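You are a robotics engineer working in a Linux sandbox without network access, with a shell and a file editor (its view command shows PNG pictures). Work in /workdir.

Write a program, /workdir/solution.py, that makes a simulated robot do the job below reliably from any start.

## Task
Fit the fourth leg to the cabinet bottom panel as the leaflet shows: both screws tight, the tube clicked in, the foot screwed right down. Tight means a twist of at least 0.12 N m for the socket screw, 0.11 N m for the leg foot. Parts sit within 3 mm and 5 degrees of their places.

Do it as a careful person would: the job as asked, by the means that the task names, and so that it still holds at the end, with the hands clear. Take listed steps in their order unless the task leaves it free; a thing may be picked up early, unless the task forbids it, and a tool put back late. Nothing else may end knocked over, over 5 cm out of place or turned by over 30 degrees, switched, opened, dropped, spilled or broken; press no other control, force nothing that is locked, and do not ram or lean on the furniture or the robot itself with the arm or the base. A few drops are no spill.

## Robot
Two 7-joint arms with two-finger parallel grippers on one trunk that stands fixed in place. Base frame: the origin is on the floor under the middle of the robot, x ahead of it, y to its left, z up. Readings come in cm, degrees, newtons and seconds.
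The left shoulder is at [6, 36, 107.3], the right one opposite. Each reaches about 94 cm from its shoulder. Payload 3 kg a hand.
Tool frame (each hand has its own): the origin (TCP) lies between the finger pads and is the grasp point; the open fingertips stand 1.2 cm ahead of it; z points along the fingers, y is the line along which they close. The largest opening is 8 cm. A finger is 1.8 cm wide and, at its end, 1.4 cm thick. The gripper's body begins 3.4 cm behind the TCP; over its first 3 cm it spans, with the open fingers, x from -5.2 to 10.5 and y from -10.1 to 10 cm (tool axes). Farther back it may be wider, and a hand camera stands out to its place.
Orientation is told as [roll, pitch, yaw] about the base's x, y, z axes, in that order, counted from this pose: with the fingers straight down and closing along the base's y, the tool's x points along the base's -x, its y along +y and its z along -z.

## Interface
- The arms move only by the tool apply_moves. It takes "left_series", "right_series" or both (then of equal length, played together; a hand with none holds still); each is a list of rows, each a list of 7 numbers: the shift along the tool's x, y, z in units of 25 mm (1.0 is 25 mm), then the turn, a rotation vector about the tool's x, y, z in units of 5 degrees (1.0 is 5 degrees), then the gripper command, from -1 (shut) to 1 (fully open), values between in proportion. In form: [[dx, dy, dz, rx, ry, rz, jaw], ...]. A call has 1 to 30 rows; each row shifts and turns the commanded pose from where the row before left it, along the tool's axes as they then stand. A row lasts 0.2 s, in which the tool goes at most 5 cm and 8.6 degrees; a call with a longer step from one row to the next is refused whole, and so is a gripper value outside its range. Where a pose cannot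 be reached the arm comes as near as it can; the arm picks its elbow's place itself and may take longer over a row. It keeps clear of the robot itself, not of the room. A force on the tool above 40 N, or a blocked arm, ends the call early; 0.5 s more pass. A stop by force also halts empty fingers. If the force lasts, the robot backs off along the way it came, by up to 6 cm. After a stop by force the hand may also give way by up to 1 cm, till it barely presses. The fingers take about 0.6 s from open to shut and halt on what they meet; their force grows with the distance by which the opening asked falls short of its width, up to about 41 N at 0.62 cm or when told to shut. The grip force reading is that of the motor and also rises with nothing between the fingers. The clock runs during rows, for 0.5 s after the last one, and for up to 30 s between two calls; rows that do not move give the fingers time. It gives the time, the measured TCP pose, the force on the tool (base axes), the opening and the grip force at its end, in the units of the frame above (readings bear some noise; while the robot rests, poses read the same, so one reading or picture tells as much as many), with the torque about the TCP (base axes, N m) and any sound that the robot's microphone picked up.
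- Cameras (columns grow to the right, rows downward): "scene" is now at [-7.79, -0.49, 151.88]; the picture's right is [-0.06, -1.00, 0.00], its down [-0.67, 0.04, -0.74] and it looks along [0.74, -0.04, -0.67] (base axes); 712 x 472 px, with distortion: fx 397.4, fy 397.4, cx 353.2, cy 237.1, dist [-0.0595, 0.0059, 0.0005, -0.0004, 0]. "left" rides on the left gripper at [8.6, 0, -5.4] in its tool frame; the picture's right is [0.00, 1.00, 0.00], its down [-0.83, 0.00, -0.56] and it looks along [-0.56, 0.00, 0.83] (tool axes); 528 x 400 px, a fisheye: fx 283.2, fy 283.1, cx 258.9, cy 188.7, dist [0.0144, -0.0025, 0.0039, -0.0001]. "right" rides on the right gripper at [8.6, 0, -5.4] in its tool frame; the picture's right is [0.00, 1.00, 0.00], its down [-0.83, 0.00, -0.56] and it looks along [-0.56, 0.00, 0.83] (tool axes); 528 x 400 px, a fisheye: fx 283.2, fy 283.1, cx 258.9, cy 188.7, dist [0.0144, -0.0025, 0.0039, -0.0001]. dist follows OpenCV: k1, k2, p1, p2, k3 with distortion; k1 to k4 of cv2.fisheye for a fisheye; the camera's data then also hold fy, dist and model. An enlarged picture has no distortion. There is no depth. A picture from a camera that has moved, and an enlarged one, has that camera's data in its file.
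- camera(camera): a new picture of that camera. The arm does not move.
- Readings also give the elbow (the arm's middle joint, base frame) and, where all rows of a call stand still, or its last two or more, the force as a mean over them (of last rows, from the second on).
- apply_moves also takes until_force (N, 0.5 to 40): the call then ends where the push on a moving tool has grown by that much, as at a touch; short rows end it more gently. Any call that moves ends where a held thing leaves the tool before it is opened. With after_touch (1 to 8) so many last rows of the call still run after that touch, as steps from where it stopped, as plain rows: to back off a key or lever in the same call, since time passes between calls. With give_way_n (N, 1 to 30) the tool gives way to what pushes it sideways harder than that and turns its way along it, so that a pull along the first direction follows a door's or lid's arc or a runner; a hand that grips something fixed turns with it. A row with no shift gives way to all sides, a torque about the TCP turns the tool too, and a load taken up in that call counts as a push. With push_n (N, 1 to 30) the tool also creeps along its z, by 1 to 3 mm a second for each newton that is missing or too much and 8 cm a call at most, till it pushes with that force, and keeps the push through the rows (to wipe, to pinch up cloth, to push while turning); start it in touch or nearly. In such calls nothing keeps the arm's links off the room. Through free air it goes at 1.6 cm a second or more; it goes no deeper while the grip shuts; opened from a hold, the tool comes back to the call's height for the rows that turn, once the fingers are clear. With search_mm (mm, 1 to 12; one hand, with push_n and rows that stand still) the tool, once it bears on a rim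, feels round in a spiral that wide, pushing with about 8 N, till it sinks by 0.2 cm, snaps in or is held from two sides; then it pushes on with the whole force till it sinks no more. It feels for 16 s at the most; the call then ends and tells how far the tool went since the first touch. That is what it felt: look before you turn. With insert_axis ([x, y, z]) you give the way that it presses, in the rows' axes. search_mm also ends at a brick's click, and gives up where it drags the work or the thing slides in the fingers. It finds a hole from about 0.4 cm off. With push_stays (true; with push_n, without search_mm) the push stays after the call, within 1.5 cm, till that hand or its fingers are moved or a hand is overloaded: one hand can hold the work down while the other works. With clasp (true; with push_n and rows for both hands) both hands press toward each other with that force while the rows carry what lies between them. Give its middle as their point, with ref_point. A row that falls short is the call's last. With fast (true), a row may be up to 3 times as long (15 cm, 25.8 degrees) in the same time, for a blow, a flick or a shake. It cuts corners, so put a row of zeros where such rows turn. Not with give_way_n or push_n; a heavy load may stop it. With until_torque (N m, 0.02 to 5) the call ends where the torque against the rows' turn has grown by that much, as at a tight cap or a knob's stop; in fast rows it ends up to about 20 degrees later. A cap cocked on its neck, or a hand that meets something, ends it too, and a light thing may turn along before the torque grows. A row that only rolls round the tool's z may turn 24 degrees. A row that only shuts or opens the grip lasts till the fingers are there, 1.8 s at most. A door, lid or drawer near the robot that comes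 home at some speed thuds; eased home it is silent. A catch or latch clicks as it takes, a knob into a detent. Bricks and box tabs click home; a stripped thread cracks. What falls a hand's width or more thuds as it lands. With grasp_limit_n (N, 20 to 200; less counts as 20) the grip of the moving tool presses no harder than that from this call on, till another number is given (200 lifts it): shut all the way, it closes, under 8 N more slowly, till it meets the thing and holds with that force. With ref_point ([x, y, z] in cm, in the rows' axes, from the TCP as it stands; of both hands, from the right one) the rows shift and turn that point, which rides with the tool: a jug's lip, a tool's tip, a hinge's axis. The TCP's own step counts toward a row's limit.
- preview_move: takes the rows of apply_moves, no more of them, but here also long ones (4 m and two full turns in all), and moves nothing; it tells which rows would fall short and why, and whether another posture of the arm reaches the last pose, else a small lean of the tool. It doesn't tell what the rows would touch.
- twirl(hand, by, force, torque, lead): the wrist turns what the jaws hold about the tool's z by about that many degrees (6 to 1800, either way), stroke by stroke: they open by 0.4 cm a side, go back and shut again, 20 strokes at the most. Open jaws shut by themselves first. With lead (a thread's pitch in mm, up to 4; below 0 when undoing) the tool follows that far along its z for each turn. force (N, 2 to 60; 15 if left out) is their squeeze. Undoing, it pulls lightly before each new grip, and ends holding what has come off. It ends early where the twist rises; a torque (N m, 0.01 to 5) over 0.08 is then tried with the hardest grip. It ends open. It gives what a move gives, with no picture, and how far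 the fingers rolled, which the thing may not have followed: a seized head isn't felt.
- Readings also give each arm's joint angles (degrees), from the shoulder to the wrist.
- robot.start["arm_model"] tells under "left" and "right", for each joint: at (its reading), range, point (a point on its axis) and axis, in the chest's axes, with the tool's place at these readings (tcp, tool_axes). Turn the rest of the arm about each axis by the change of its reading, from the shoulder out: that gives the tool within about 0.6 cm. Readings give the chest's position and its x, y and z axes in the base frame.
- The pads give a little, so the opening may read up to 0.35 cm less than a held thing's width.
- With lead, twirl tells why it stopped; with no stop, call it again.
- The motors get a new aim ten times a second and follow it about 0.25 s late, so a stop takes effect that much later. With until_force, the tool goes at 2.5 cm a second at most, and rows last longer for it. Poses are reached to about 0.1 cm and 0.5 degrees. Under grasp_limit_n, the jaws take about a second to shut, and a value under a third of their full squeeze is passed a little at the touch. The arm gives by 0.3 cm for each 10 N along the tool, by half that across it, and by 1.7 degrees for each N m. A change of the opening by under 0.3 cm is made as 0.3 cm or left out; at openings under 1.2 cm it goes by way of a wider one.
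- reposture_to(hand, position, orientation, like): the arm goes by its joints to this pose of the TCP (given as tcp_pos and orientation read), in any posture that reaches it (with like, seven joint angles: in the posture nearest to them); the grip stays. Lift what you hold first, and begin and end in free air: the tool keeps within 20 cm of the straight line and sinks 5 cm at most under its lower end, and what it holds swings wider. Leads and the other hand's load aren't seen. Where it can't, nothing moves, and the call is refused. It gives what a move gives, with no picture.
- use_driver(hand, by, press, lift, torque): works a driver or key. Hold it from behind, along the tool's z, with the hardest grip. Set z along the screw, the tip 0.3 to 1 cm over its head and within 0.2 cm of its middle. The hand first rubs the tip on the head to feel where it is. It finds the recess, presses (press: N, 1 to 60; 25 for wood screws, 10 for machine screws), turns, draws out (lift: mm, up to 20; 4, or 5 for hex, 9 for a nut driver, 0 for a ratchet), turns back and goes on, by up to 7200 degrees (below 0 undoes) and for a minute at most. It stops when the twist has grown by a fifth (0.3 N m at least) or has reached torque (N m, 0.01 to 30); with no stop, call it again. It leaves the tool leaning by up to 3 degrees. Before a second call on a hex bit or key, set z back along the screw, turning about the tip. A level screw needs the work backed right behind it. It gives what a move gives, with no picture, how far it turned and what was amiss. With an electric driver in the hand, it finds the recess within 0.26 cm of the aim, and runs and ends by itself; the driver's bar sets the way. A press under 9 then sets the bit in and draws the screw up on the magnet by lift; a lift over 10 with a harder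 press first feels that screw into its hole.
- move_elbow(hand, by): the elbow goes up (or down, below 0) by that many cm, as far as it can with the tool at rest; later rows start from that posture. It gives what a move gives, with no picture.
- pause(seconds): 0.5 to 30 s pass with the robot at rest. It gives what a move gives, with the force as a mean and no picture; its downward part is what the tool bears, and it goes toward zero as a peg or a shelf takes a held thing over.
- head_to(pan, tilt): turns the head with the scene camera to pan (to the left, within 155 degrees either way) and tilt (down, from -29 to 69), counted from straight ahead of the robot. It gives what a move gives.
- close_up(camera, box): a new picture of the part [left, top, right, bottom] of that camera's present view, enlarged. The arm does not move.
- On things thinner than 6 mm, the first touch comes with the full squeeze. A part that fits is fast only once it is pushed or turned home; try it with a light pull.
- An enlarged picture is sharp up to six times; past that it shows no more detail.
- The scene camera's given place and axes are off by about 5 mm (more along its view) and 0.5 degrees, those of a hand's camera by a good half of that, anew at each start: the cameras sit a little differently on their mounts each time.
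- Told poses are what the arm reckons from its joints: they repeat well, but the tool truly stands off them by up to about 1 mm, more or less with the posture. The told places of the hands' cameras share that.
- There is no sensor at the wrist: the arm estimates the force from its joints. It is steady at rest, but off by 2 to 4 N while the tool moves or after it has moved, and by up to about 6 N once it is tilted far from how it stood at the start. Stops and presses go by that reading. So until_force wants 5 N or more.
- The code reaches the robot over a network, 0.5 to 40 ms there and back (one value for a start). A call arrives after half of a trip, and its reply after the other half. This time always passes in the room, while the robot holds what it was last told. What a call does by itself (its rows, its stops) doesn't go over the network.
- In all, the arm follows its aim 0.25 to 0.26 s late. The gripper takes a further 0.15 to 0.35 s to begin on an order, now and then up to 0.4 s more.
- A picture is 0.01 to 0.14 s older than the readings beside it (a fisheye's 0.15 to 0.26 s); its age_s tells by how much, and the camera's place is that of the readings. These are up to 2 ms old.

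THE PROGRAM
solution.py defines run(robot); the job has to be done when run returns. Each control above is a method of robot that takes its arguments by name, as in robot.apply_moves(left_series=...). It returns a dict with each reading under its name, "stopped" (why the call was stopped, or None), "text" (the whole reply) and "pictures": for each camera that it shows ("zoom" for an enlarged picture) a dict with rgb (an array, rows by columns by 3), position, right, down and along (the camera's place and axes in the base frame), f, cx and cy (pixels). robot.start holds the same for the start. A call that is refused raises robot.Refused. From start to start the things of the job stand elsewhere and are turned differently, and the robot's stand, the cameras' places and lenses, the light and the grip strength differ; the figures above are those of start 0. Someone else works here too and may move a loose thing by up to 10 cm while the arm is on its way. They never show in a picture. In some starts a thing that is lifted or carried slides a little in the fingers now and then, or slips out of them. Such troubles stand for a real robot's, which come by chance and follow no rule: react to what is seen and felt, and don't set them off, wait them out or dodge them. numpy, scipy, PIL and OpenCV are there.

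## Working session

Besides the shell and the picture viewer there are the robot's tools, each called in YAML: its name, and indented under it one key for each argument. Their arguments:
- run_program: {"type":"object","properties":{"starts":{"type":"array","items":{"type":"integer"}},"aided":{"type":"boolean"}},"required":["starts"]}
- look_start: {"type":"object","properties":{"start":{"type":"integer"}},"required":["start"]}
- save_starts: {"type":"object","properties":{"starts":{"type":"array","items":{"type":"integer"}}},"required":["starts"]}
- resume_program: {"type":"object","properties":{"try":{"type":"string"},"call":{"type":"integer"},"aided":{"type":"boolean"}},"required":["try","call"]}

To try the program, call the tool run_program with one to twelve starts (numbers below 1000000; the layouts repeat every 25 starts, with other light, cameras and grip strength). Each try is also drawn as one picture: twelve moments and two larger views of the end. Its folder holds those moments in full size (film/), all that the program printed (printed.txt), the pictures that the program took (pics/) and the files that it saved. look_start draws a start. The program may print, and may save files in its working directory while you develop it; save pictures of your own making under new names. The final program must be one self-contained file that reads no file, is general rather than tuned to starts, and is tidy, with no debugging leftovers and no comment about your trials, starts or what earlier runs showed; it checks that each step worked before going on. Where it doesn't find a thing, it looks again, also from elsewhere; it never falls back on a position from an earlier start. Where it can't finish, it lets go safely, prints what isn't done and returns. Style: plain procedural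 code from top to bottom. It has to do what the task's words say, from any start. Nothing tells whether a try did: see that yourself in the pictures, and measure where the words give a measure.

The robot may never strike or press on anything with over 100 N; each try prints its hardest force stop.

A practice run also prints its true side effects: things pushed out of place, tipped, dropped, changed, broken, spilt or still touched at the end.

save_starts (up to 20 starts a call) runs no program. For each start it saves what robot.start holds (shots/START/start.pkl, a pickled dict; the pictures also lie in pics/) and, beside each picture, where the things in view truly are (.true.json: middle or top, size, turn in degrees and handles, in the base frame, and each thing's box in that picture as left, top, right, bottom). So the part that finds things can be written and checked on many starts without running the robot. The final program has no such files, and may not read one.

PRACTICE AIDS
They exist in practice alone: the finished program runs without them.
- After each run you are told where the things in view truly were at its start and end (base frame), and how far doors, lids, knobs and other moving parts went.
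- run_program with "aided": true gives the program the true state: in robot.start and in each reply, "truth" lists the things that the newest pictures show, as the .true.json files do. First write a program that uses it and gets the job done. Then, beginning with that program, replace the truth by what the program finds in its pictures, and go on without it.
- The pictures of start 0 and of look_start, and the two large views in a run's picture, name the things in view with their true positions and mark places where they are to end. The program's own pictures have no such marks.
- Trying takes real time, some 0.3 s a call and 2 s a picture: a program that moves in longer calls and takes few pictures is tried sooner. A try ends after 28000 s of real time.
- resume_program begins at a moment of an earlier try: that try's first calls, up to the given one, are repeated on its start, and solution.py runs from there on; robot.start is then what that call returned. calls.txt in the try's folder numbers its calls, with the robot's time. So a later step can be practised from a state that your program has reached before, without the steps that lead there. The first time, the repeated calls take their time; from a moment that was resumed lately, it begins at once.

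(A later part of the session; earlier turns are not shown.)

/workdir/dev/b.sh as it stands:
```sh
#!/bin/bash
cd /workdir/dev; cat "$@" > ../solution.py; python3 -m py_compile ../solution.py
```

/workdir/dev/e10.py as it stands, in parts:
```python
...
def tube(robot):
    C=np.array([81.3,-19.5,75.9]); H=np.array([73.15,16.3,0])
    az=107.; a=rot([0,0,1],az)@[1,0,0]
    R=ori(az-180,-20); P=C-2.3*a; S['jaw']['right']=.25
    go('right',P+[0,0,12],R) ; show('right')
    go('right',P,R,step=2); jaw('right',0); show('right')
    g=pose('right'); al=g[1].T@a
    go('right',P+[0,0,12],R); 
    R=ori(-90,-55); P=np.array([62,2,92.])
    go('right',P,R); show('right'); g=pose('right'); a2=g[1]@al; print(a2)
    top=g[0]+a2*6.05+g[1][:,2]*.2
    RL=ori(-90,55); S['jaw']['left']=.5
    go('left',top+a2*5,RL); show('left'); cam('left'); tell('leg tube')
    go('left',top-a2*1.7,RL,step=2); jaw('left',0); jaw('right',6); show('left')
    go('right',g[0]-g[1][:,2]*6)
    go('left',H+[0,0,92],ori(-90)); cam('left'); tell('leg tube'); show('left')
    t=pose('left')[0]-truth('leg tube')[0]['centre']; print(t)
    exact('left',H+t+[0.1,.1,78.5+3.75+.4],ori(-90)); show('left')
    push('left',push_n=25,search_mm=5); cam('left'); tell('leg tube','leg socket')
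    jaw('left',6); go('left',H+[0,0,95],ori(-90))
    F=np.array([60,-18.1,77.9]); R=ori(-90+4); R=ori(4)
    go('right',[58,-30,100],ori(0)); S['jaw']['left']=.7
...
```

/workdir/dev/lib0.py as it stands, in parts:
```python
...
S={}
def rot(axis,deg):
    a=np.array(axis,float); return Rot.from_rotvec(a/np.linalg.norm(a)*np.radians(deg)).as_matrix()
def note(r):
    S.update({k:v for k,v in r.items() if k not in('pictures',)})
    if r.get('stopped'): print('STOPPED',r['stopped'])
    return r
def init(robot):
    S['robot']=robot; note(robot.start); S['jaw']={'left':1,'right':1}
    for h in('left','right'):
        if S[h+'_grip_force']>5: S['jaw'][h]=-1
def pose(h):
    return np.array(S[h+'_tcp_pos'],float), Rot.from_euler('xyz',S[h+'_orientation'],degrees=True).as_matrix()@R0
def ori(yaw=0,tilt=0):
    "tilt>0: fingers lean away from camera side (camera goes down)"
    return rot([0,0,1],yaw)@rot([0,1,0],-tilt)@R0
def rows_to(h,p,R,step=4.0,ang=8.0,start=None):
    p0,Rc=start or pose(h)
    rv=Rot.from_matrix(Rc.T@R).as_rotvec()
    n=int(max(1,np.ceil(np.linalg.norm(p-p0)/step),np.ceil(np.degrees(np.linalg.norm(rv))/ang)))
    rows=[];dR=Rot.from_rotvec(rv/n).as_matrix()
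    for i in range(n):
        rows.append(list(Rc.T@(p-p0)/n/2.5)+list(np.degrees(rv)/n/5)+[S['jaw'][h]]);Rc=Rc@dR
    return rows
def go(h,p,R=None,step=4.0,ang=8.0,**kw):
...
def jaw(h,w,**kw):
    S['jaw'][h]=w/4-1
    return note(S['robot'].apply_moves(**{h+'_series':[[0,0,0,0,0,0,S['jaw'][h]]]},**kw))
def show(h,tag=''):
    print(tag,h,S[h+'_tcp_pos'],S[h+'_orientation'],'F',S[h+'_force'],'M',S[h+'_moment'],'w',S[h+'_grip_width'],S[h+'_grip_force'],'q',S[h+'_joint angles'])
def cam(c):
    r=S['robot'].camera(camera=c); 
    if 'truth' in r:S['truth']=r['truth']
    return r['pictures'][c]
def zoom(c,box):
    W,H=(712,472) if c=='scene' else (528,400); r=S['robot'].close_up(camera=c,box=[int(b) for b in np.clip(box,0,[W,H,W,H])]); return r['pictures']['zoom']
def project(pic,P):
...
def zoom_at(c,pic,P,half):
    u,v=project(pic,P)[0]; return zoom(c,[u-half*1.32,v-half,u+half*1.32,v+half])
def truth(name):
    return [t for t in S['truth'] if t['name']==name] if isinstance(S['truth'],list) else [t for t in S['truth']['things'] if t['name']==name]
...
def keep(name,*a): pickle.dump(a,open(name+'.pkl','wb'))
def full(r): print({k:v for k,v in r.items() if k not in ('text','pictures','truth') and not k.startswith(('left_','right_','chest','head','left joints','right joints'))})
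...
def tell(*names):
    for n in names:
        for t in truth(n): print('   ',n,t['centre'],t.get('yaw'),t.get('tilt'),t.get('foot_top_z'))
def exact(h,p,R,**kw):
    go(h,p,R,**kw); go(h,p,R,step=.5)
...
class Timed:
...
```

View /workdir/my/a.png

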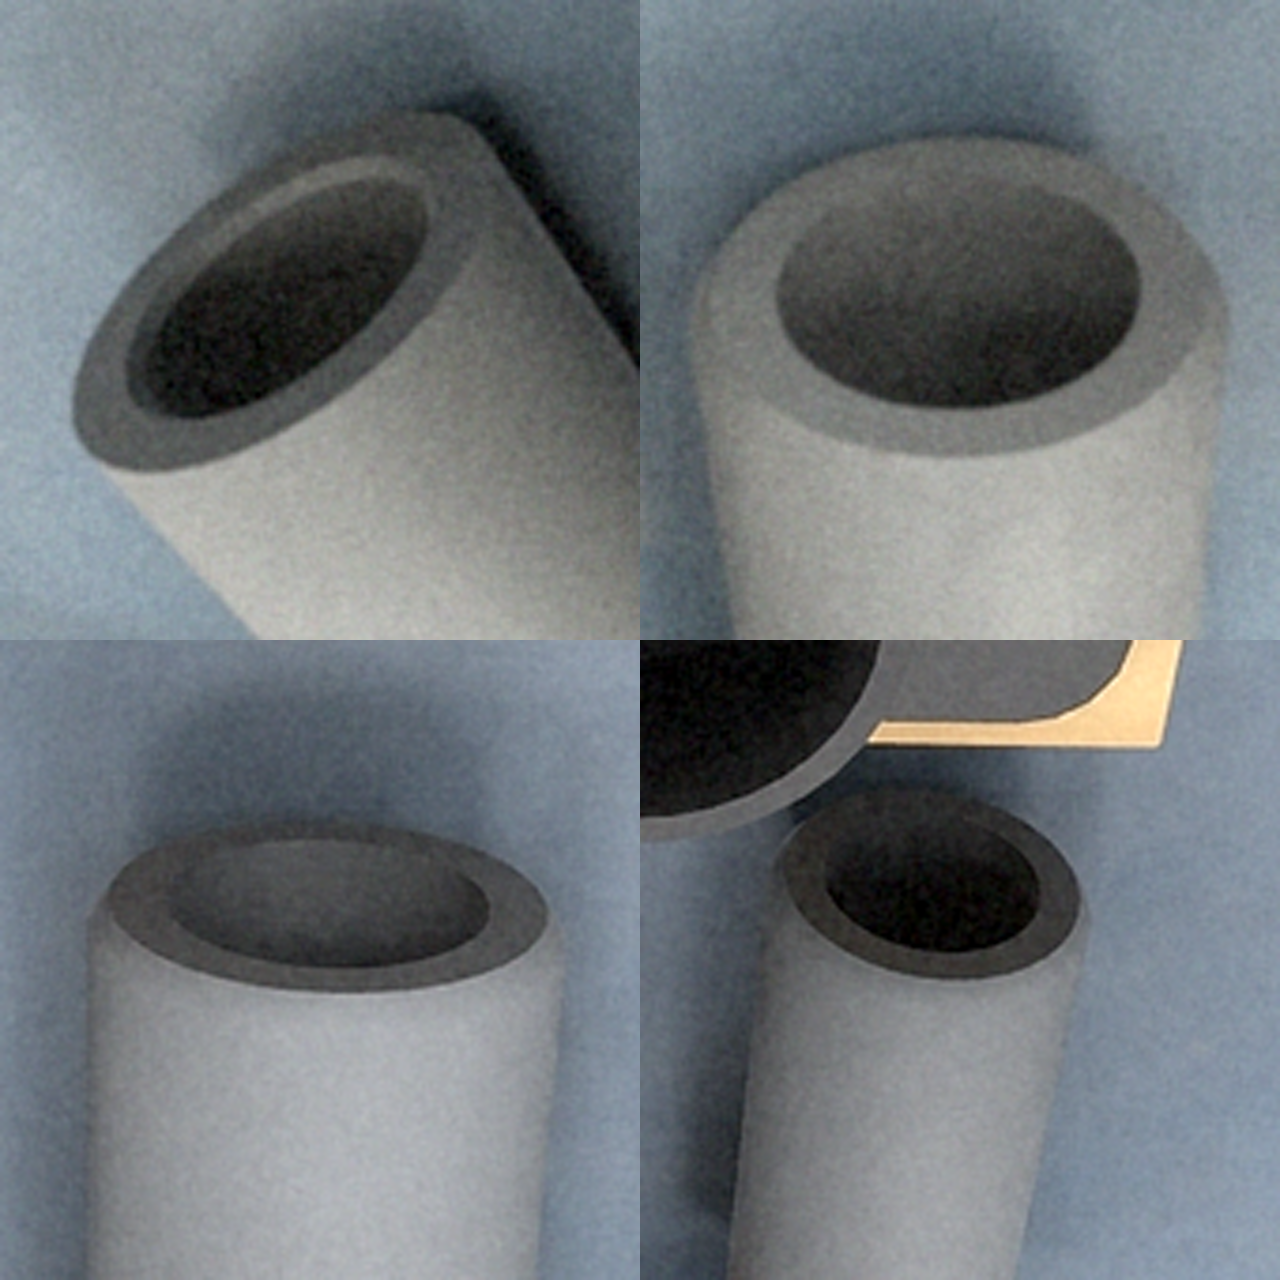

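```bash
cd /workdir; sed -n 15,32p runs/016_start6/calls.txt; cat runs/016_start6/printed.txt | cut -c1-260 | head -30; cat > dev/e12.py <<'E'
def run(robot):
    robot=Timed(robot); T=time.time()
    init(robot)
    C=np.array([81.3,-19.5,75.9]); H=np.array([73.15,16.3,0])
    az=-73.; a=rot([0,0,1],az)@[1,0,0]
    R=ori(az-180,-20); P=C-2.3*a; S['jaw']['right']=.25
    go('right',[70,-20,98],ori(0))
    go('right',P+[0,0,22]+[-4,0,0],R) ; go('right',P+[0,0,8],R); show('right')
    go('right',P,R,step=2); jaw('right',0); show('right')
    g=pose('right'); al=g[1].T@a
    go('right',P+[0,0,8],R); go('right',P+[-10,0,18],R);  go('right',P+[-15,0,18],ori(0,-20));
    R=ori(-90,-55); P=np.array([62,2,92.])
    go('right',P,R); show('right'); g=pose('right'); a2=g[1]@al; print(a2)
    top=g[0]+a2*6.05+g[1][:,2]*.2
    RL=ori(-90,55); S['jaw']['left']=.5
    go('left',top+a2*5,RL); show('left'); p=cam('left'); tell('leg tube'); zoom_at('left',p,top,50)
    go('left',top-a2*1.7,RL,step=2); jaw('left',0); jaw('right',6); show('left')
    go('right',g[0]-g[1][:,2]*6)
    go('right',[55,-50,102],ori(0))
    go('left',H+[0,0,92],ori(-90)); cam('left'); tell('leg tube'); show('left')
    t=pose('left')[0]-truth('leg tube')[0]['centre']; print(t)
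    exact('left',H+t+[0,0,78.5+3.75+.4],ori(-90)); show('left')
    r=go('left',pose('left')[0]-[0,0,3],step=.4,until_force=8); full(r); show('left')
    cam('left'); tell('leg tube','leg socket')
    r=note(robot.apply_moves(left_series=[[0,0,.04,0,0,0,-1]]*14,until_force=28)); full(r); show('left')
    cam('left'); tell('leg tube','leg socket')
    jaw('left',7); go('left',H+[0,0,95],ori(-90))
    F=np.array([60,-18.1,77.9]); R=ori(4)
    go('left',F+[0,0,15],R); go('left',F,R,step=2); jaw('left',0); show('left')
    go('left',F+[0,0,15],R); go('left',H+[0,0,91],R); cam('left'); tell('leg foot','leg tube')
    t=pose('left')[0]-truth('leg foot')[0]['centre']; print(t)
    H[:2]=truth('leg tube')[0]['centre'][:2]
    exact('left',H+t+[0,0,84+2.05+.4],R); show('left')
    r=go('left',pose('left')[0]-[0,0,2],step=.2,until_force=6); full(r); show('left')
    cam('left'); tell('leg foot','leg tube')
    r=note(robot.twirl(hand='left',by=720,force=20,torque=.3,lead=3)); full(r); show('left'); cam('left'); tell('leg foot','leg tube')
    print(robot.log)
E
cd dev; ./b.sh lib0.py e12.py
```

```text
15 21.6 s apply_moves
16 23.1 s apply_moves
17 26.0 s apply_moves
18 29.3 s apply_moves
19 35.4 s apply_moves
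20 37.3 s apply_moves
21 38.4 s apply_moves
22 40.0 s apply_moves
23 43.7 s apply_moves
24 44.9 s apply_moves
25 46.2 s apply_moves
26 48.6 s apply_moves
27 50.5 s apply_moves
28 52.2 s apply_moves
29 53.3 s apply_moves
30 55.6 s apply_moves
31 58.8 s apply_moves
32 58.8 s camera
 right [82.02, -21.77, 87.98] [-0.3, 19.7, -72.9] F [0.3, -0.4, -0.5] M [0.02, 0.34, 0.1] w 4.95 0.1 q [20.1, 62.6, -27.6, 52.9, 44.9, 77.5, 64.3]
 right [81.96, -21.64, 75.91] [0.0, 20.2, -72.9] F [0.2, 0.8, 0.2] M [-0.06, 0.2, -0.04] w 3.27 45.0 q [17.2, 74.9, -23.3, 46.8, 46.0, 70.1, 62.6]
 right [62.01, 2.09, 92.02] [-0.3, 54.8, -90.4] F [0.7, 2.8, -0.8] M [0.03, 0.22, 0.29] w 3.27 44.5 q [35.3, 29.4, -10.5, 108.5, 84.4, 51.8, 54.1]
[0.00568389 0.82311909 0.56784034]
 left [62.05, 11.27, 98.15] [-0.1, -55.0, -90.1] F [-2.9, -1.6, 1.4] M [0.15, -0.08, 0.29] w 6.05 0.0 q [3.9, 16.6, 9.1, 118.3, 68.2, 56.4, -124.3]
    leg tube [62.1, 4.1, 93.1] -91.0 125 [89.5, 96.6]
 left [62.11, 5.9, 94.43] [-0.1, -54.9, -90.1] F [-2.0, -0.5, 2.1] M [0.16, -0.12, 0.27] w 3.3 45.0 q [7.4, 22.7, 12.0, 115.4, 72.0, 50.0, -125.9]
    leg tube [73.1, 16.5, 89.7] -90.0 179 [85.9, 93.5]
 left [73.12, 16.4, 91.95] [-0.1, -0.1, -89.7] F [0.5, 0.1, 1.7] M [-0.04, -0.05, -0.09] w 3.3 44.9 q [25.9, 36.1, -11.8, 89.8, 8.7, 55.0, -78.4]
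[ 0.02 -0.1   2.25]
 left [73.3, 16.27, 84.89] [-0.2, -0.1, -89.8] F [1.4, -1.4, 0.0] M [-0.04, 0.11, -0.14] w 3.3 45.2 q [26.0, 42.9, -11.7, 89.6, 10.8, 48.7, -79.6]
{'stopped': None, 'time_s': 86.9, 'the left tool went since the first touch': [-0.43, 0.09, -0.03]}
 left [72.88, 16.31, 82.43] [0.1, 0.1, -88.8] F [-8.3, 2.4, 11.9] M [-0.06, 0.03, 0.03] w 3.3 44.9 q [24.9, 44.5, -10.0, 90.7, 9.7, 45.5, -77.9]
    leg tube [72.9, 16.4, 80.2] -89.0 180 [76.4, 83.9]
    leg socket [72.8, 16.4, 76.8] -93.0 0 [75.0, 78.5]
left hand out of reach, approached as far as the arm can row 12 (row 12: the arm would meet the other arm; short by 3.1 cm and 8.0 degrees)
left hand out of reach, approached as far as the arm can row 2 (row 2: the arm would meet the other arm; short by 1.9 cm and 1.0 degrees)
 left [61.0, -15.63, 91.26] [-0.1, -0.1, -3.1] F [-0.2, -0.1, 1.4] M [0.04, -0.17, 0.02] w 0.0 31.7 q [37.0, 47.6, 9.1, 70.7, -7.6, 62.1, 43.6]
left hand out of reach, approached as far as the arm can row 1 (row 1: the arm would meet the other arm; short by 3.1 cm and 7.0 degrees)
    leg tube [72.8, 16.4, 80.1] -89.0 180 [76.4, 83.9]
Traceback (most recent call last):
  File "solution.py", line 111, in run
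    else: tube(robot)
          ~~~~^^^^^^^
  File "solution.py", line 157, in tube
    t=pose('left')[0]-truth('leg foot')[0]['centre']; print(t)
```

resume_program:
  try: "016_start6"
  call: 25
  aided: true

```text
start 6: the program ran to its end; ended at 138 s after 43 calls; force stops 0; side effects: lg tube on the floor; lg foot on the floor; lg rack power was pushed out of place; picture: runs/018_start6/film.png
truly, at the start (base frame, cm): cabinet bottom panel middle [82.6, 27.8, 80.1], turned -93.0 degrees; leg socket middle [67.7, -5.8, 77.8], turned -86.0 degrees; socket screw middle [78.1, 0.7, 77.2], turned 78.0 degrees; socket screw middle [77.1, -4.2, 77.2], turned 78.0 degrees; leg tube middle [81.3, -19.5, 75.7], turned -110.0 degrees; leg foot middle [60.0, -18.1, 76.0], turned -94.0 degrees; leg parts block middle [68.1, -11.8, 75.5], turned -86.0 degrees; electric cross screwdriver middle [89.4, -9.0, 89.9], turned -90.0 degrees; cross screwdriver middle [60.8, 42.8, 75.5], turned -101.0 degrees; way bar (green end pushed in: it drives in; red: o middle [88.9, -9.0, 84.8], slid to 0.5 (shut -0.5, open 0.5); screw block middle [77.6, -1.7, 75.5], turned -102.0 degrees; electric cross screwdriver shaft middle [89.5, -9.0, 79.5], turned to 0.0 degrees (shut 0.0, open 360.0); tool block middle [89.5, -9.0, 77.5], turned -90.0 degrees
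truly, at the end (base frame, cm): cabinet bottom panel middle [82.6, 27.8, 80.1], turned -93.0 degrees; leg socket middle [73.2, 16.3, 76.7], turned -92.0 degrees; socket screw middle [61.4, 5.6, 77.2], turned 77.0 degrees; socket screw middle [60.3, 0.7, 77.2], turned 78.0 degrees; leg tube middle [12.9, 39.4, 1.7], turned 114.0 degrees; leg foot middle [42.4, -25.5, 2.0], turned 65.0 degrees; screw block middle [60.8, 3.2, 75.5], turned -103.0 degrees; leg parts block middle [68.1, -11.8, 75.5], turned -86.0 degrees
truly, parts that move: way bar (green end pushed in: it drives in; red: o slides from -5 (shut) to 5 (open) mm: 5 at the start, 4.5 to 5 on the way, 5 at the end; electric cross screwdriver shaft turns from 0 (shut) to 360 (open) degrees: 0 at the start, -1718.6 to 0 on the way, -1718.6 at the end
.0] M [-0.21, -0.01, 0.02] w 0.0 34.8 q [13.0, 46.7, -8.7, 46.0, 6.2, 87.4, -83.1]
    leg tube [37.7, -16.6, 1.7] 114.0 90 [-0.7, 4.0]
    leg socket [73.2, 16.3, 76.7] -92.0 0 [75.0, 78.5]
{'stopped': None, 'time_s': 90.7}
 left [81.31, 24.34, 107.56] [0.3, 0.1, -89.9] F [-0.5, 0.0, 1.1] M [-0.08, -0.08, -0.03] w 0.0 34.9 q [13.2, 45.8, -8.6, 49.7, 6.1, 84.6, -83.2]
    leg tube [37.7, -16.6, 1.7] 114.0 90 [-0.7, 4.0]
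    leg socket [73.2, 16.3, 76.7] -92.0 0 [75.0, 78.5]
 left [59.95, -18.05, 77.85] [-0.2, 0.1, 3.9] F [-1.4, -0.1, 0.6] M [-0.01, -0.21, -0.04] w 5.05 45.0 q [54.3, 63.2, -14.5, 64.2, 16.2, 54.3, 42.0]
    leg foot [73.1, 16.3, 89.3] -94.0 0 [87.2, 91.3]
    leg tube [37.7, -16.6, 1.7] 114.0 90 [-0.7, 4.0]
[-0.01 -0.05  1.74]
 left [37.76, -16.66, 88.24] [-0.2, 0.2, 4.0] F [-0.1, -0.2, 0.4] M [-0.06, -0.1, -0.05] w 5.05 44.8 q [72.9, 26.4, -14.7, 112.8, 10.1, 41.9, 56.2]
{'stopped': None, 'time_s': 110.7}
 left [37.71, -16.68, 86.24] [-0.1, 0.2, 4.0] F [0.2, -0.4, -0.3] M [-0.08, -0.01, 0.0] w 5.05 45.1 q [72.4, 28.5, -14.0, 112.9, 10.7, 39.8, 55.8]
    leg foot [37.8, -16.7, 84.5] -94.0 0 [82.4, 86.5]
    leg tube [37.7, -16.6, 1.7] 114.0 90 [-0.7, 4.0]
STOPPED the grip shut on nothing
{'stopped': 'the grip shut on nothing', 'time_s': 137.5, 'heard': 'thud, thud', 'fingers rolled': 280.0, 'strokes': 2}
 left [37.75, -16.6, 85.7] [-0.4, -0.1, -95.9] F [-1.5, -0.7, 1.2] M [0.02, -0.08, -0.06] w 0.0 34.8 q [48.4, 28.7, 10.7, 112.9, -7.6, 39.1, -32.1]
    leg foot [42.4, -25.5, 2.0] 65.0 180 [0.0, 4.1]
    leg tube [12.9, 39.4, 1.7] 114.0 90 [-0.7, 4.1]
[('apply', 3.2, 4.6), ('apply', 3.4, 5.0), ('apply', 1.4, 3.8), ('apply', 1.5, 4.4), ('apply', 1.7, 5.9), ('apply', 1.1, 3.5), ('apply', 1.4, 4.6), ('apply', 3.4, 8.4), ('apply', 3.0, 7.7), ('apply', 3.2, 9.2), ('camer', 0.0, 2.4), ('close', 0.0, 2.1), ('apply', 1.4, 3.9), ('apply', 0.9, 2.3), ('apply', 1.3, 4.2), ('apply', 0.9, 2.1), ('apply', 3.2, 6.0), ('apply', 1.9, 4.2), ('camer', 0.0, 1.9), ('apply', 2.2, 4.0), ('apply', 0.8, 1.5), ('apply', 0.7, 1.5), ('apply', 0.7, 2.4), ('apply', 0.8, 1.8), ('apply', 0.9, 1.9), ('apply', 2.1, 2.6), ('camer', 0.0, 1.7), ('apply', 3.4, 3.9), ('camer', 0.0, 2.5), ('apply', 1.4, 2.1),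 ('apply', 1.5, 2.6), ('apply', 2.9, 3.6), ('apply', 2.2, 3.8), ('apply', 1.6, 3.0), ('apply', 1.4, 3.1), ('apply', 2.5, 5.6), ('camer', 0.0, 1.9), ('apply', 3.2, 6.3), ('apply', 0.7, 2.4), ('apply', 2.6, 6.1), ('camer', 0.0, 2.0), ('twirl', 26.8, 38.8), ('camer', 0.0, 2.5)]
```

```bash
cd /workdir; cut -c1-240 runs/018_start6/printed.txt | head -16
```

```text
 right [80.66, -17.25, 83.94] [-0.1, 20.0, 106.9] F [-0.9, -0.5, 1.2] M [0.06, -0.12, -0.1] w 4.95 0.0 q [29.4, 59.6, -18.4, 63.7, -4.9, 59.0, -84.6]
 right [81.24, -17.09, 77.69] [-4.7, 18.2, 105.4] F [-4.4, -1.0, 30.0] M [0.75, -0.72, -0.26] w 2.85 42.2 q [27.9, 64.8, -16.7, 64.4, -4.5, 48.8, -82.2]
 right [62.1, 2.03, 92.0] [0.2, 55.0, -90.1] F [1.8, 2.1, -0.6] M [0.13, 0.21, 0.43] w 2.83 41.4 q [42.6, 30.4, -19.0, 108.5, 87.9, 55.0, 53.4]
[2.47467193e-04 8.01438938e-01 5.98076557e-01]
 left [61.97, 10.98, 98.5] [0.2, -55.2, -90.3] F [-3.0, -1.5, 1.6] M [0.02, -0.09, 0.32] w 6.05 0.1 q [4.2, 16.3, 9.1, 118.3, 68.6, 56.3, -124.3]
    leg tube [62.3, 5.3, 91.8] -102.0 54 [88.1, 95.4]
STOPPED stopped in row 1 (right hand): the held thing left the tool; the commanded pose is now the measured one
 left [62.11, 5.77, 94.44] [-0.2, -54.7, -89.6] F [-2.5, -0.9, 1.9] M [0.0, -0.16, 0.37] w 0.0 34.6 q [7.7, 22.7, 11.9, 115.4, 72.0, 49.6, -125.5]
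    leg tube [37.7, -16.6, 1.7] 114.0 90 [-0.7, 4.0]
 left [73.15, 16.32, 92.04] [0.0, -0.4, -89.9] F [-0.4, -0.1, 1.2] M [-0.09, -0.2, -0.05] w 0.0 34.4 q [25.9, 36.1, -11.8, 89.8, 8.9, 54.8, -78.6]
[35.45 32.92 90.34]
left hand out of reach, approached as far as the arm can row 6 (row 6: the arm is stretched; short by 1.4 cm and 0.0 degrees)
left hand out of reach, approached as far as the arm can row 1 (row 1: the arm is stretched; short by 0.3 cm and 0.0 degrees)
left hand out of reach, approached as far as the arm can row 1 (row 1: the arm is stretched; short by 0.3 cm and 0.0 degrees)
left hand out of reach, approached as far as the arm can row 1 (row 1: the arm is stretched; short by 0.4 cm and 0.0 degrees)
left hand out of reach, approached as far as the arm can row 1 (row 1: the arm is stretched; short by 0.4 cm and 0.0 degrees)
```

View /workdir/runs/018_start6/film.png

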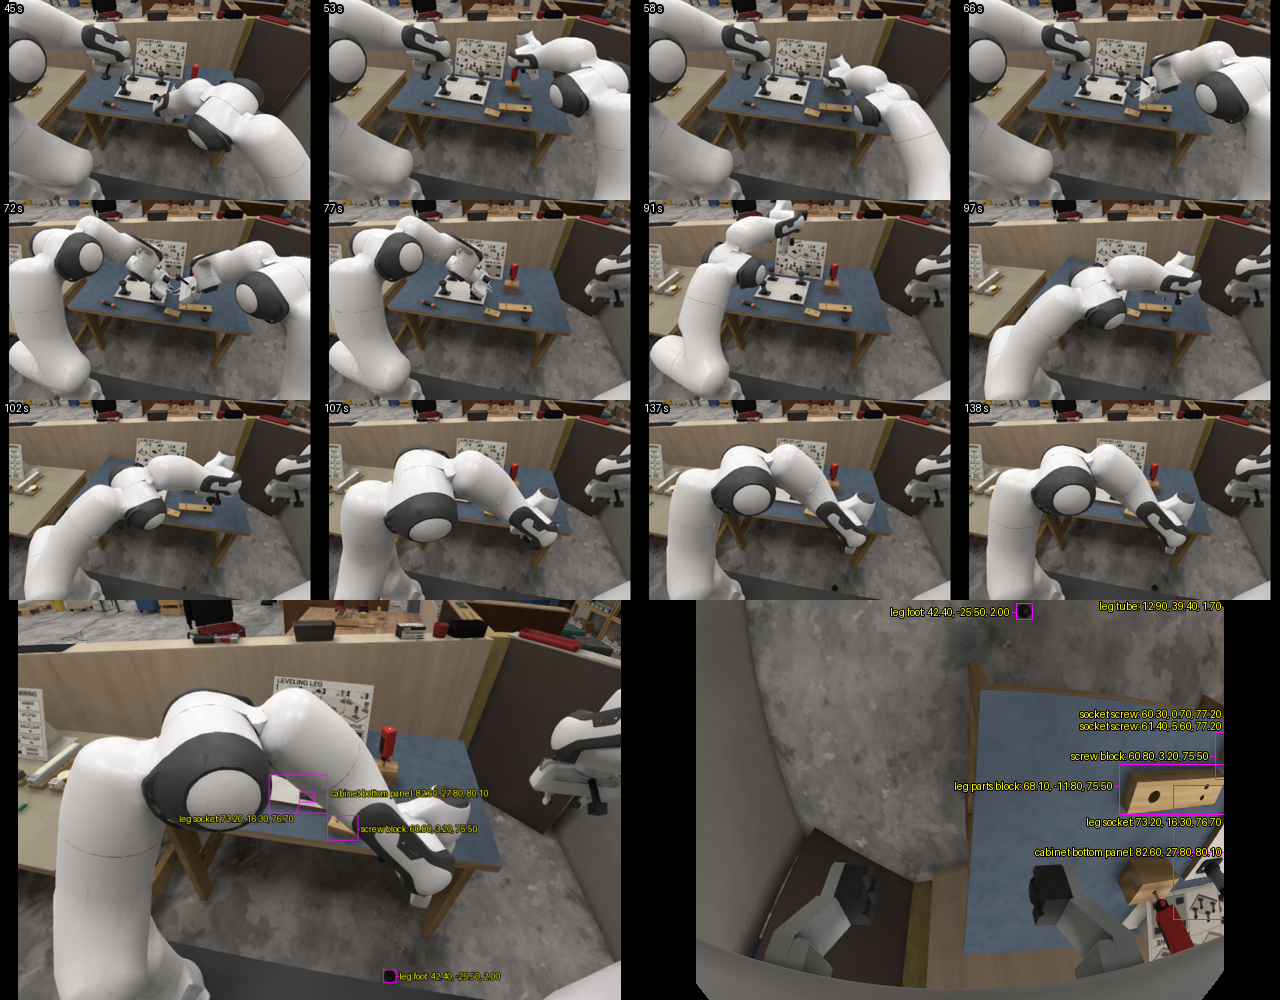

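```bash
cd /workdir; python3 - <<'E'
s=open('dev/e12.py').read()
old=s[s.index("    az=-73."):s.index("    R=ori(-90,-55); P=")]
new='''    az=107.; a=rot([0,0,1],az)@[1,0,0]
    R=ori(az-180,-20); P=C-2.3*a; S['jaw']['right']=.25
    go('right',P+[0,0,12],R)
    go('right',P,R,step=2); jaw('right',0); show('right')
    C=np.array([72,-40,75.9]); go('right',P+[0,0,12],R); go('right',C+[0,0,12],R)
    R2=ori(107,-20); go('right',C+[0,0,12],ori(10,-20)); go('right',C+2.3*a+[0,0,6],R2); go('right',C+2.3*a+[0,0,.05],R2,step=2); jaw('right',5)
    go('right',C+[0,0,12],R2); go('right',C+[0,0,12],ori(10,-20)); go('right',C+[0,0,10],R); cam('right'); tell('leg tube')
    C[:2]=truth('leg tube')[0]['centre'][:2]; P=C-2.3*a
    go('right',P+[0,0,5],R); go('right',P,R,step=2); jaw('right',0); show('right')
    g=pose('right'); al=g[1].T@a
    go('right',P+[0,0,16],R)
'''
s=s.replace(old,new).replace("    t=pose('left')[0]-truth('leg tube')[0]['centre']; print(t)\n","    t=pose('left')[0]-truth('leg tube')[0]['centre']; print(t)\n    if abs(t[2])>5: return\n")
open('dev/e12.py','w').write(s)
E
cd dev; ./b.sh lib0.py e12.py
```

```text
(no output)
```

resume_program:
  try: "016_start6"
  call: 25
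  aided: true

```text
start 6: the program ran to its end; ended at 160 s after 48 calls; force stops 0; side effects: none; picture: runs/019_start6/film.png
truly, at the start (base frame, cm): cabinet bottom panel middle [82.6, 27.8, 80.1], turned -93.0 degrees; leg socket middle [67.7, -5.8, 77.8], turned -86.0 degrees; socket screw middle [78.1, 0.7, 77.2], turned 78.0 degrees; socket screw middle [77.1, -4.2, 77.2], turned 78.0 degrees; leg tube middle [81.3, -19.5, 75.7], turned -110.0 degrees; leg foot middle [60.0, -18.1, 76.0], turned -94.0 degrees; leg parts block middle [68.1, -11.8, 75.5], turned -86.0 degrees; electric cross screwdriver middle [89.4, -9.0, 89.9], turned -90.0 degrees; cross screwdriver middle [60.8, 42.8, 75.5], turned -101.0 degrees; way bar (green end pushed in: it drives in; red: o middle [88.9, -9.0, 84.8], slid to 0.5 (shut -0.5, open 0.5); screw block middle [77.6, -1.7, 75.5], turned -102.0 degrees; electric cross screwdriver shaft middle [89.5, -9.0, 79.5], turned to 0.0 degrees (shut 0.0, open 360.0); tool block middle [89.5, -9.0, 77.5], turned -90.0 degrees
truly, at the end (base frame, cm): cabinet bottom panel middle [82.7, 27.9, 80.1], turned -93.0 degrees; leg socket middle [73.1, 16.3, 76.7], turned -95.0 degrees; socket screw middle [61.4, 5.6, 77.2], turned 77.0 degrees; socket screw middle [60.3, 0.8, 77.2], turned 78.0 degrees; leg tube middle [73.1, 16.3, 80.2], turned -104.0 degrees; leg foot middle [73.1, 16.3, 84.8], turned -94.0 degrees; screw block middle [60.8, 3.2, 75.5], turned -103.0 degrees; way bar (green end pushed in: it drives in; red: o middle [88.9, -9.0, 84.8], slid to 0.5 (shut -0.5, open 0.5); electric cross screwdriver middle [89.4, -9.0, 89.9], turned -90.0 degrees; leg parts block middle [68.1,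 -11.8, 75.5], turned -86.0 degrees; electric cross screwdriver shaft middle [89.5, -9.0, 79.5], turned to 0.0 degrees (shut 0.0, open 360.0); tool block middle [89.5, -9.0, 77.5], turned -90.0 degrees; cross screwdriver middle [60.8, 42.8, 75.5], turned -101.0 degrees; leaflet middle [112.0, 19.9, 87.3], turned -91.0 degrees
truly, parts that move: way bar (green end pushed in: it drives in; red: o slides from -5 (shut) to 5 (open) mm: 5 at the start, 5 to 5 on the way, 5 at the end; electric cross screwdriver shaft turns from 0 (shut) to 360 (open) degrees: 0 at the start, 0 to 0 on the way, 0 at the end
[-0.2, 0.3, 3.8] F [1.2, -0.1, 0.8] M [-0.18, 0.2, -0.04] w 5.05 44.9 q [56.3, 63.9, -17.8, 63.5, 20.0, 55.4, 40.4]
    leg foot [73.3, 16.2, 89.0] -94.0 1 [86.9, 91.1]
    leg tube [73.2, 16.3, 80.2] -102.0 0 [76.4, 83.9]
[-0.15  0.02  1.89]
 left [73.04, 16.36, 88.33] [0.1, 0.0, 4.2] F [0.8, 0.1, 0.9] M [-0.12, 0.06, -0.07] w 5.05 44.7 q [38.0, 41.9, -26.6, 90.0, 21.7, 53.3, 8.3]
STOPPED stopped in row 7 (left hand): the force on the tool changed by as much as was asked; the commanded pose now lies on the row's line, as far along as the tool got
{'stopped': "stopped in row 7 (left hand): the force on the tool changed by as much as was asked; the commanded pose now lies on the row's line, as far along as the tool got", 'time_s': 117.8, 'stopped in row 7 (left hand)': "the force on the tool changed by as much as was asked; the commanded pose now lies on the row's line, as far along as the tool got"}
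 left [73.02, 16.27, 87.3] [0.0, 0.1, 4.2] F [-0.2, -0.7, 1.6] M [-0.18, 0.04, 0.01] w 5.05 44.6 q [37.6, 42.8, -26.0, 90.0, 22.2, 52.4, 8.2]
    leg foot [73.2, 16.3, 85.4] -94.0 0 [83.3, 87.5]
    leg tube [73.2, 16.3, 80.2] -102.0 0 [76.4, 83.9]
{'stopped': None, 'time_s': 160.3, 'fingers rolled': 720.0, 'strokes': 5}
 left [73.1, 16.31, 86.75] [-0.4, 0.0, -176.0] F [0.1, 0.1, 1.3] M [0.04, 0.09, -0.04] w 6.5 0.0 q [-3.4, 43.1, 24.3, 89.8, -21.4, 51.8, -147.5]
    leg foot [73.1, 16.3, 84.8] -94.0 0 [82.7, 86.8]
    leg tube [73.1, 16.3, 80.2] -104.0 0 [76.4, 83.9]
[('apply', 3.1, 4.9), ('apply', 2.1, 3.0), ('apply', 2.2, 4.9), ('apply', 1.3, 3.3), ('apply', 1.7, 4.1), ('apply', 2.8, 7.0), ('apply', 3.1, 7.0), ('apply', 1.1, 3.6), ('apply', 1.2, 2.4), ('apply', 1.3, 2.0), ('apply', 3.2, 4.4), ('apply', 2.8, 4.7), ('camer', 0.0, 1.6), ('apply', 1.1, 1.0), ('apply', 1.1, 1.5), ('apply', 1.1, 1.3), ('apply', 1.4, 4.2), ('apply', 3.0, 7.9), ('apply', 3.1, 5.1), ('camer', 0.0, 3.0), ('close', 0.0, 1.8), ('apply', 1.4, 2.4), ('apply', 1.2, 2.6), ('apply', 0.9, 2.1), ('apply', 0.9, 2.7), ('apply', 3.4, 7.2), ('apply', 1.9, 5.6), ('camer', 0.0, 1.8), ('apply', 1.1, 3.1), ('apply', 0.8, 1.8), ('apply', 2.3, 7.3), ('camer', 0.0, 2.3), ('apply', 3.4, 10.7), ('camer', 0.0, 1.8), ('apply', 2.0, 5.0), ('apply', 1.3, 2.6), ('apply', 3.0, 3.4), ('apply', 2.1, 2.6), ('apply', 1.7, 3.8), ('apply', 1.5, 3.1), ('apply', 2.5, 5.6), ('camer', 0.0, 1.9), ('apply', 0.9, 2.0), ('apply', 0.7, 2.5), ('apply', 1.9, 4.5), ('camer', 0.0, 1.8), ('twirl', 42.5, 84.2), ('camer', 0.0, 2.6)]
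```

```bash
cd /workdir; cut -c1-260 runs/019_start6/printed.txt
```

```text
 right [81.92, -21.76, 75.88] [-0.3, 19.9, -73.1] F [0.0, 1.5, -0.7] M [-0.11, 0.2, 0.02] w 3.27 44.8 q [17.3, 75.0, -23.6, 46.9, 45.8, 70.2, 62.9]
    leg tube [71.6, -39.9, 75.7] -164.0 90 [73.7, 77.6]
 right [72.24, -42.05, 75.99] [0.0, 19.9, -72.8] F [-0.2, 1.5, -0.1] M [-0.18, 0.13, 0.15] w 3.2 44.6 q [13.5, 55.7, -28.6, 86.0, 48.8, 62.0, 35.9]
 right [61.93, 1.9, 92.04] [0.2, 55.0, -89.7] F [1.4, 1.5, -0.8] M [0.08, 0.4, 0.21] w 3.2 44.7 q [38.1, 29.5, -13.9, 108.8, 85.7, 53.3, 53.3]
[3.94990058e-04 8.18146336e-01 5.75009927e-01]
 left [61.88, 11.07, 98.32] [0.2, -55.1, -90.4] F [-2.2, -0.9, 1.6] M [0.05, -0.03, 0.22] w 6.05 0.1 q [4.1, 16.4, 9.0, 118.5, 68.4, 56.3, -124.4]
    leg tube [61.9, 4.0, 93.0] -109.0 55 [89.3, 96.8]
 left [61.9, 5.67, 94.35] [-0.3, -54.6, -89.8] F [-3.5, -1.2, 1.5] M [0.04, -0.19, 0.35] w 3.23 44.9 q [7.9, 22.6, 11.9, 115.6, 72.0, 49.5, -125.6]
    leg tube [73.1, 16.4, 89.8] -101.0 1 [86.0, 93.5]
 left [73.07, 16.32, 91.95] [-0.2, -0.2, -89.8] F [0.1, -0.5, 0.4] M [-0.05, -0.1, -0.11] w 3.23 45.3 q [25.9, 36.2, -11.8, 89.8, 8.8, 55.0, -78.5]
[-0.03 -0.08  2.15]
 left [73.14, 16.24, 84.82] [0.1, -0.1, -89.9] F [0.0, 0.0, 2.7] M [-0.19, -0.1, -0.13] w 3.23 45.3 q [26.2, 42.5, -11.7, 90.5, 10.8, 48.0, -79.7]
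STOPPED stopped in row 8 (left hand): the force on the tool changed by as much as was asked; the commanded pose now lies on the row's line, as far along as the tool got
{'stopped': "stopped in row 8 (left hand): the force on the tool changed by as much as was asked; the commanded pose now lies on the row's line, as far along as the tool got", 'time_s': 96.8, 'stopped in row 8 (left hand)': "the force on the tool changed by as
 left [73.12, 16.25, 82.45] [0.1, -0.1, -89.9] F [-0.5, -0.7, 2.1] M [-0.06, -0.15, -0.14] w 3.23 45.1 q [25.7, 44.9, -11.0, 90.1, 10.9, 45.9, -79.7]
    leg tube [73.1, 16.3, 80.3] -102.0 1 [76.5, 84.1]
    leg socket [73.1, 16.3, 76.7] -93.0 0 [75.0, 78.5]
{'stopped': None, 'time_s': 100.2, 'heard': 'snap'}
 left [73.19, 16.19, 82.35] [0.1, 0.1, -90.3] F [-6.1, -0.1, 24.3] M [0.21, 0.22, -0.07] w 3.23 45.0 q [25.5, 45.3, -10.9, 89.6, 10.6, 46.1, -79.8]
    leg tube [73.2, 16.3, 80.2] -102.0 0 [76.4, 83.9]
    leg socket [73.2, 16.3, 76.7] -93.0 0 [75.0, 78.5]
 left [59.87, -18.22, 77.96] [-0.2, 0.3, 3.8] F [1.2, -0.1, 0.8] M [-0.18, 0.2, -0.04] w 5.05 44.9 q [56.3, 63.9, -17.8, 63.5, 20.0, 55.4, 40.4]
    leg foot [73.3, 16.2, 89.0] -94.0 1 [86.9, 91.1]
    leg tube [73.2, 16.3, 80.2] -102.0 0 [76.4, 83.9]
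[-0.15  0.02  1.89]
 left [73.04, 16.36, 88.33] [0.1, 0.0, 4.2] F [0.8, 0.1, 0.9] M [-0.12, 0.06, -0.07] w 5.05 44.7 q [38.0, 41.9, -26.6, 90.0, 21.7, 53.3, 8.3]
STOPPED stopped in row 7 (left hand): the force on the tool changed by as much as was asked; the commanded pose now lies on the row's line, as far along as the tool got
{'stopped': "stopped in row 7 (left hand): the force on the tool changed by as much as was asked; the commanded pose now lies on the row's line, as far along as the tool got", 'time_s': 117.8, 'stopped in row 7 (left hand)': "the force on the tool changed by a
 left [73.02, 16.27, 87.3] [0.0, 0.1, 4.2] F [-0.2, -0.7, 1.6] M [-0.18, 0.04, 0.01] w 5.05 44.6 q [37.6, 42.8, -26.0, 90.0, 22.2, 52.4, 8.2]
    leg foot [73.2, 16.3, 85.4] -94.0 0 [83.3, 87.5]
    leg tube [73.2, 16.3, 80.2] -102.0 0 [76.4, 83.9]
{'stopped': None, 'time_s': 160.3, 'fingers rolled': 720.0, 'strokes': 5}
 left [73.1, 16.31, 86.75] [-0.4, 0.0, -176.0] F [0.1, 0.1, 1.3] M [0.04, 0.09, -0.04] w 6.5 0.0 q [-3.4, 43.1, 24.3, 89.8, -21.4, 51.8, -147.5]
    leg foot [73.1, 16.3, 84.8] -94.0 0 [82.7, 86.8]
    leg tube [73.1, 16.3, 80.2] -104.0 0 [76.4, 83.9]
[('apply', 3.1, 4.9), ('apply', 2.1, 3.0), ('apply', 2.2, 4.9), ('apply', 1.3, 3.3), ('apply', 1.7, 4.1), ('apply', 2.8, 7.0), ('apply', 3.1, 7.0), ('apply', 1.1, 3.6), ('apply', 1.2, 2.4), ('apply', 1.3, 2.0), ('apply', 3.2, 4.4), ('apply', 2.8, 4.7), ('camer
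```

```bash
cd /workdir; tail -n 3 runs/019_start6/calls.txt; grep -h "twist" runs/01[2-6]*/printed.txt | cut -c1-400; cat > dev/e13.py <<'E'
def run(robot):
    robot=Timed(robot); init(robot)
    r=note(robot.twirl(hand='left',by=1080,force=20,torque=.22,lead=3)); full(r); show('left'); cam('left'); tell('leg foot','leg tube','leg socket')
    r=note(robot.twirl(hand='left',by=60,force=30,torque=.22,lead=3)); full(r); show('left'); cam('left'); tell('leg foot','leg tube','leg socket')
    print(r['text'])
    print(robot.log)
E
cd dev; ./b.sh lib0.py e13.py
```

```text
71 117.9 s camera
72 160.3 s twirl
73 160.4 s camera
STOPPED the twist has grown
{'stopped': 'the twist has grown', 'time_s': 139.3, 'heard': 'click', 'turned': 0.0}
```

resume_program:
  try: "019_start6"
  call: 73
  aided: true

```text
start 6: the program ran to its end; ended at 235 s after 4 calls; force stops 0; side effects: none; picture: runs/020_start6/film.png
truly, at the start (base frame, cm): cabinet bottom panel middle [82.6, 27.8, 80.1], turned -93.0 degrees; leg socket middle [67.7, -5.8, 77.8], turned -86.0 degrees; socket screw middle [78.1, 0.7, 77.2], turned 78.0 degrees; socket screw middle [77.1, -4.2, 77.2], turned 78.0 degrees; leg tube middle [81.3, -19.5, 75.7], turned -110.0 degrees; leg foot middle [60.0, -18.1, 76.0], turned -94.0 degrees; leg parts block middle [68.1, -11.8, 75.5], turned -86.0 degrees; electric cross screwdriver middle [89.4, -9.0, 89.9], turned -90.0 degrees; cross screwdriver middle [60.8, 42.8, 75.5], turned -101.0 degrees; way bar (green end pushed in: it drives in; red: o middle [88.9, -9.0, 84.8], slid to 0.5 (shut -0.5, open 0.5); screw block middle [77.6, -1.7, 75.5], turned -102.0 degrees; electric cross screwdriver shaft middle [89.5, -9.0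, 79.5], turned to 0.0 degrees (shut 0.0, open 360.0); tool block middle [89.5, -9.0, 77.5], turned -90.0 degrees
truly, at the end (base frame, cm): cabinet bottom panel middle [82.7, 27.9, 80.1], turned -93.0 degrees; leg socket middle [73.1, 16.3, 76.7], turned -94.0 degrees; socket screw middle [61.4, 5.6, 77.2], turned 77.0 degrees; socket screw middle [60.3, 0.8, 77.2], turned 78.0 degrees; leg tube middle [73.1, 16.3, 80.2], turned -103.0 degrees; leg foot middle [73.1, 16.3, 84.2], turned -95.0 degrees; screw block middle [60.8, 3.2, 75.5], turned -103.0 degrees; way bar (green end pushed in: it drives in; red: o middle [88.9, -9.0, 84.8], slid to 0.5 (shut -0.5, open 0.5); electric cross screwdriver middle [89.4, -9.0, 89.9], turned -90.0 degrees; leg parts block middle [68.1, -11.8, 75.5], turned -86.0 degrees; electric cross screwdriver shaft middle [89.5, -9.0, 79.5], turned to 0.0 degrees (shut 0.0, open 360.0); tool block middle [89.5, -9.0, 77.5], turned -90.0 degrees; cross screwdriver middle [60.8, 42.8, 75.5], turned -101.0 degrees; leaflet middle [112.0, 19.9, 87.3], turned -91.0 degrees
truly, parts that move: way bar (green end pushed in: it drives in; red: o slides from -5 (shut) to 5 (open) mm: 5 at the start, 5 to 5 on the way, 5 at the end; electric cross screwdriver shaft turns from 0 (shut) to 360 (open) degrees: 0 at the start, 0 to 0 on the way, 0 at the end
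STOPPED the twist at the wrist rose to the torque asked for
{'stopped': 'the twist at the wrist rose to the torque asked for', 'time_s': 222.0, 'fingers rolled': 728.0, 'strokes': 6}
 left [73.11, 16.22, 86.3] [-0.3, 0.5, -133.2] F [-1.4, -0.5, -0.5] M [-0.05, -0.21, -0.2] w 6.53 0.1 q [-1.2, 42.9, 21.6, 89.9, -19.5, 51.0, -105.6]
    leg foot [73.1, 16.3, 84.2] -96.0 0 [82.1, 86.2]
    leg tube [73.1, 16.3, 80.2] -104.0 0 [76.4, 83.9]
    leg socket [73.1, 16.3, 76.7] -95.0 0 [75.0, 78.5]
STOPPED the twist at the wrist rose to the torque asked for
{'stopped': 'the twist at the wrist rose to the torque asked for', 'time_s': 234.6, 'fingers rolled': 2.0, 'strokes': 2}
 left [73.16, 16.27, 86.29] [-0.2, 0.6, -139.0] F [-0.2, -0.1, 1.5] M [-0.01, -0.18, 0.06] w 6.47 0.0 q [-2.1, 43.1, 22.6, 90.0, -20.6, 50.8, -110.9]
    leg foot [73.1, 16.3, 84.2] -95.0 0 [82.1, 86.2]
    leg tube [73.1, 16.3, 80.2] -103.0 0 [76.4, 83.9]
    leg socket [73.1, 16.3, 76.7] -94.0 0 [75.0, 78.5]
time_s: 234.6
left_tcp_pos: [73.16, 16.27, 86.29]
left_orientation: [-0.2, 0.6, -139.0]
left_force: [-0.2, -0.1, 1.5]
left_mean force: [-0.08, -0.21, 1.29]
left_moment: [-0.01, -0.18, 0.06]
left_grip_width: 6.47
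left_grip_force: 0.0
left_joint angles: [-2.1, 43.1, 22.6, 90.0, -20.6, 50.8, -110.9]
left_elbow: [33.21, 33.82, 125.2]
right_tcp_pos: [55.04, -50.0, 102.03]
right_orientation: [0.0, 0.1, 0.0]
right_force: [-0.2, 0.2, 0.1]
right_mean force: [-0.22, 0.17, 0.09]
right_moment: [-0.05, 0.15, -0.02]
right_grip_width: 6.0
right_grip_force: 0.0
right_joint angles: [20.4, -3.7, -36.0, 130.0, -2.7, 53.1, -14.0]
right_elbow: [12.01, -38.9, 139.3]
chest position: [0.01, 0.01, 107.29]
chest axes: [[1.0, 0.0, 0.0], [0.0, 1.0, 0.0], [0.0, 0.0, 1.0]]
head pan, tilt: [9.9, 43.7]
fingers rolled: 2.0
strokes: 2
stopped: the twist at the wrist rose to the torque asked for
[('twirl', 61.6, 137.0), ('camer', 0.0, 3.1), ('twirl', 12.6, 28.3), ('camer', 0.0, 3.2)]
```

```bash
cd /workdir; cat > dev/e14.py <<'E'
def run(robot):
    init(robot)
    L=rows_to('left',np.array([40,55,104.]),ori(0),4.8); Rr=rows_to('right',np.array([40,-55,104.]),ori(0),4.8)
    n=max(len(L),len(Rr)); z=[0,0,0,0,0,0,1]
    L+= [z]*(n-len(L)); Rr+=[z]*(n-len(Rr))
    f=lambda a:[[float(x) for x in w] for w in a]
    r=note(robot.apply_moves(left_series=f(L),right_series=f(Rr))); full(r); show('left'); show('right')
    r=note(robot.head_to(pan=0,tilt=42))
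    p=cam('scene'); out=[p]
    for y0,y1 in((-8,64),(-56,14)):
        uv=project(p,[[x,y,z] for x,z in((53,74),(100,74),(95,98)) for y in(y0,y1)])
        out.append(zoom('scene',np.r_[uv.min(0),uv.max(0)]))
    keep('survey',out,S['truth'])
E
cd dev; ./b.sh lib0.py e14.py
```

```text
(no output)
```

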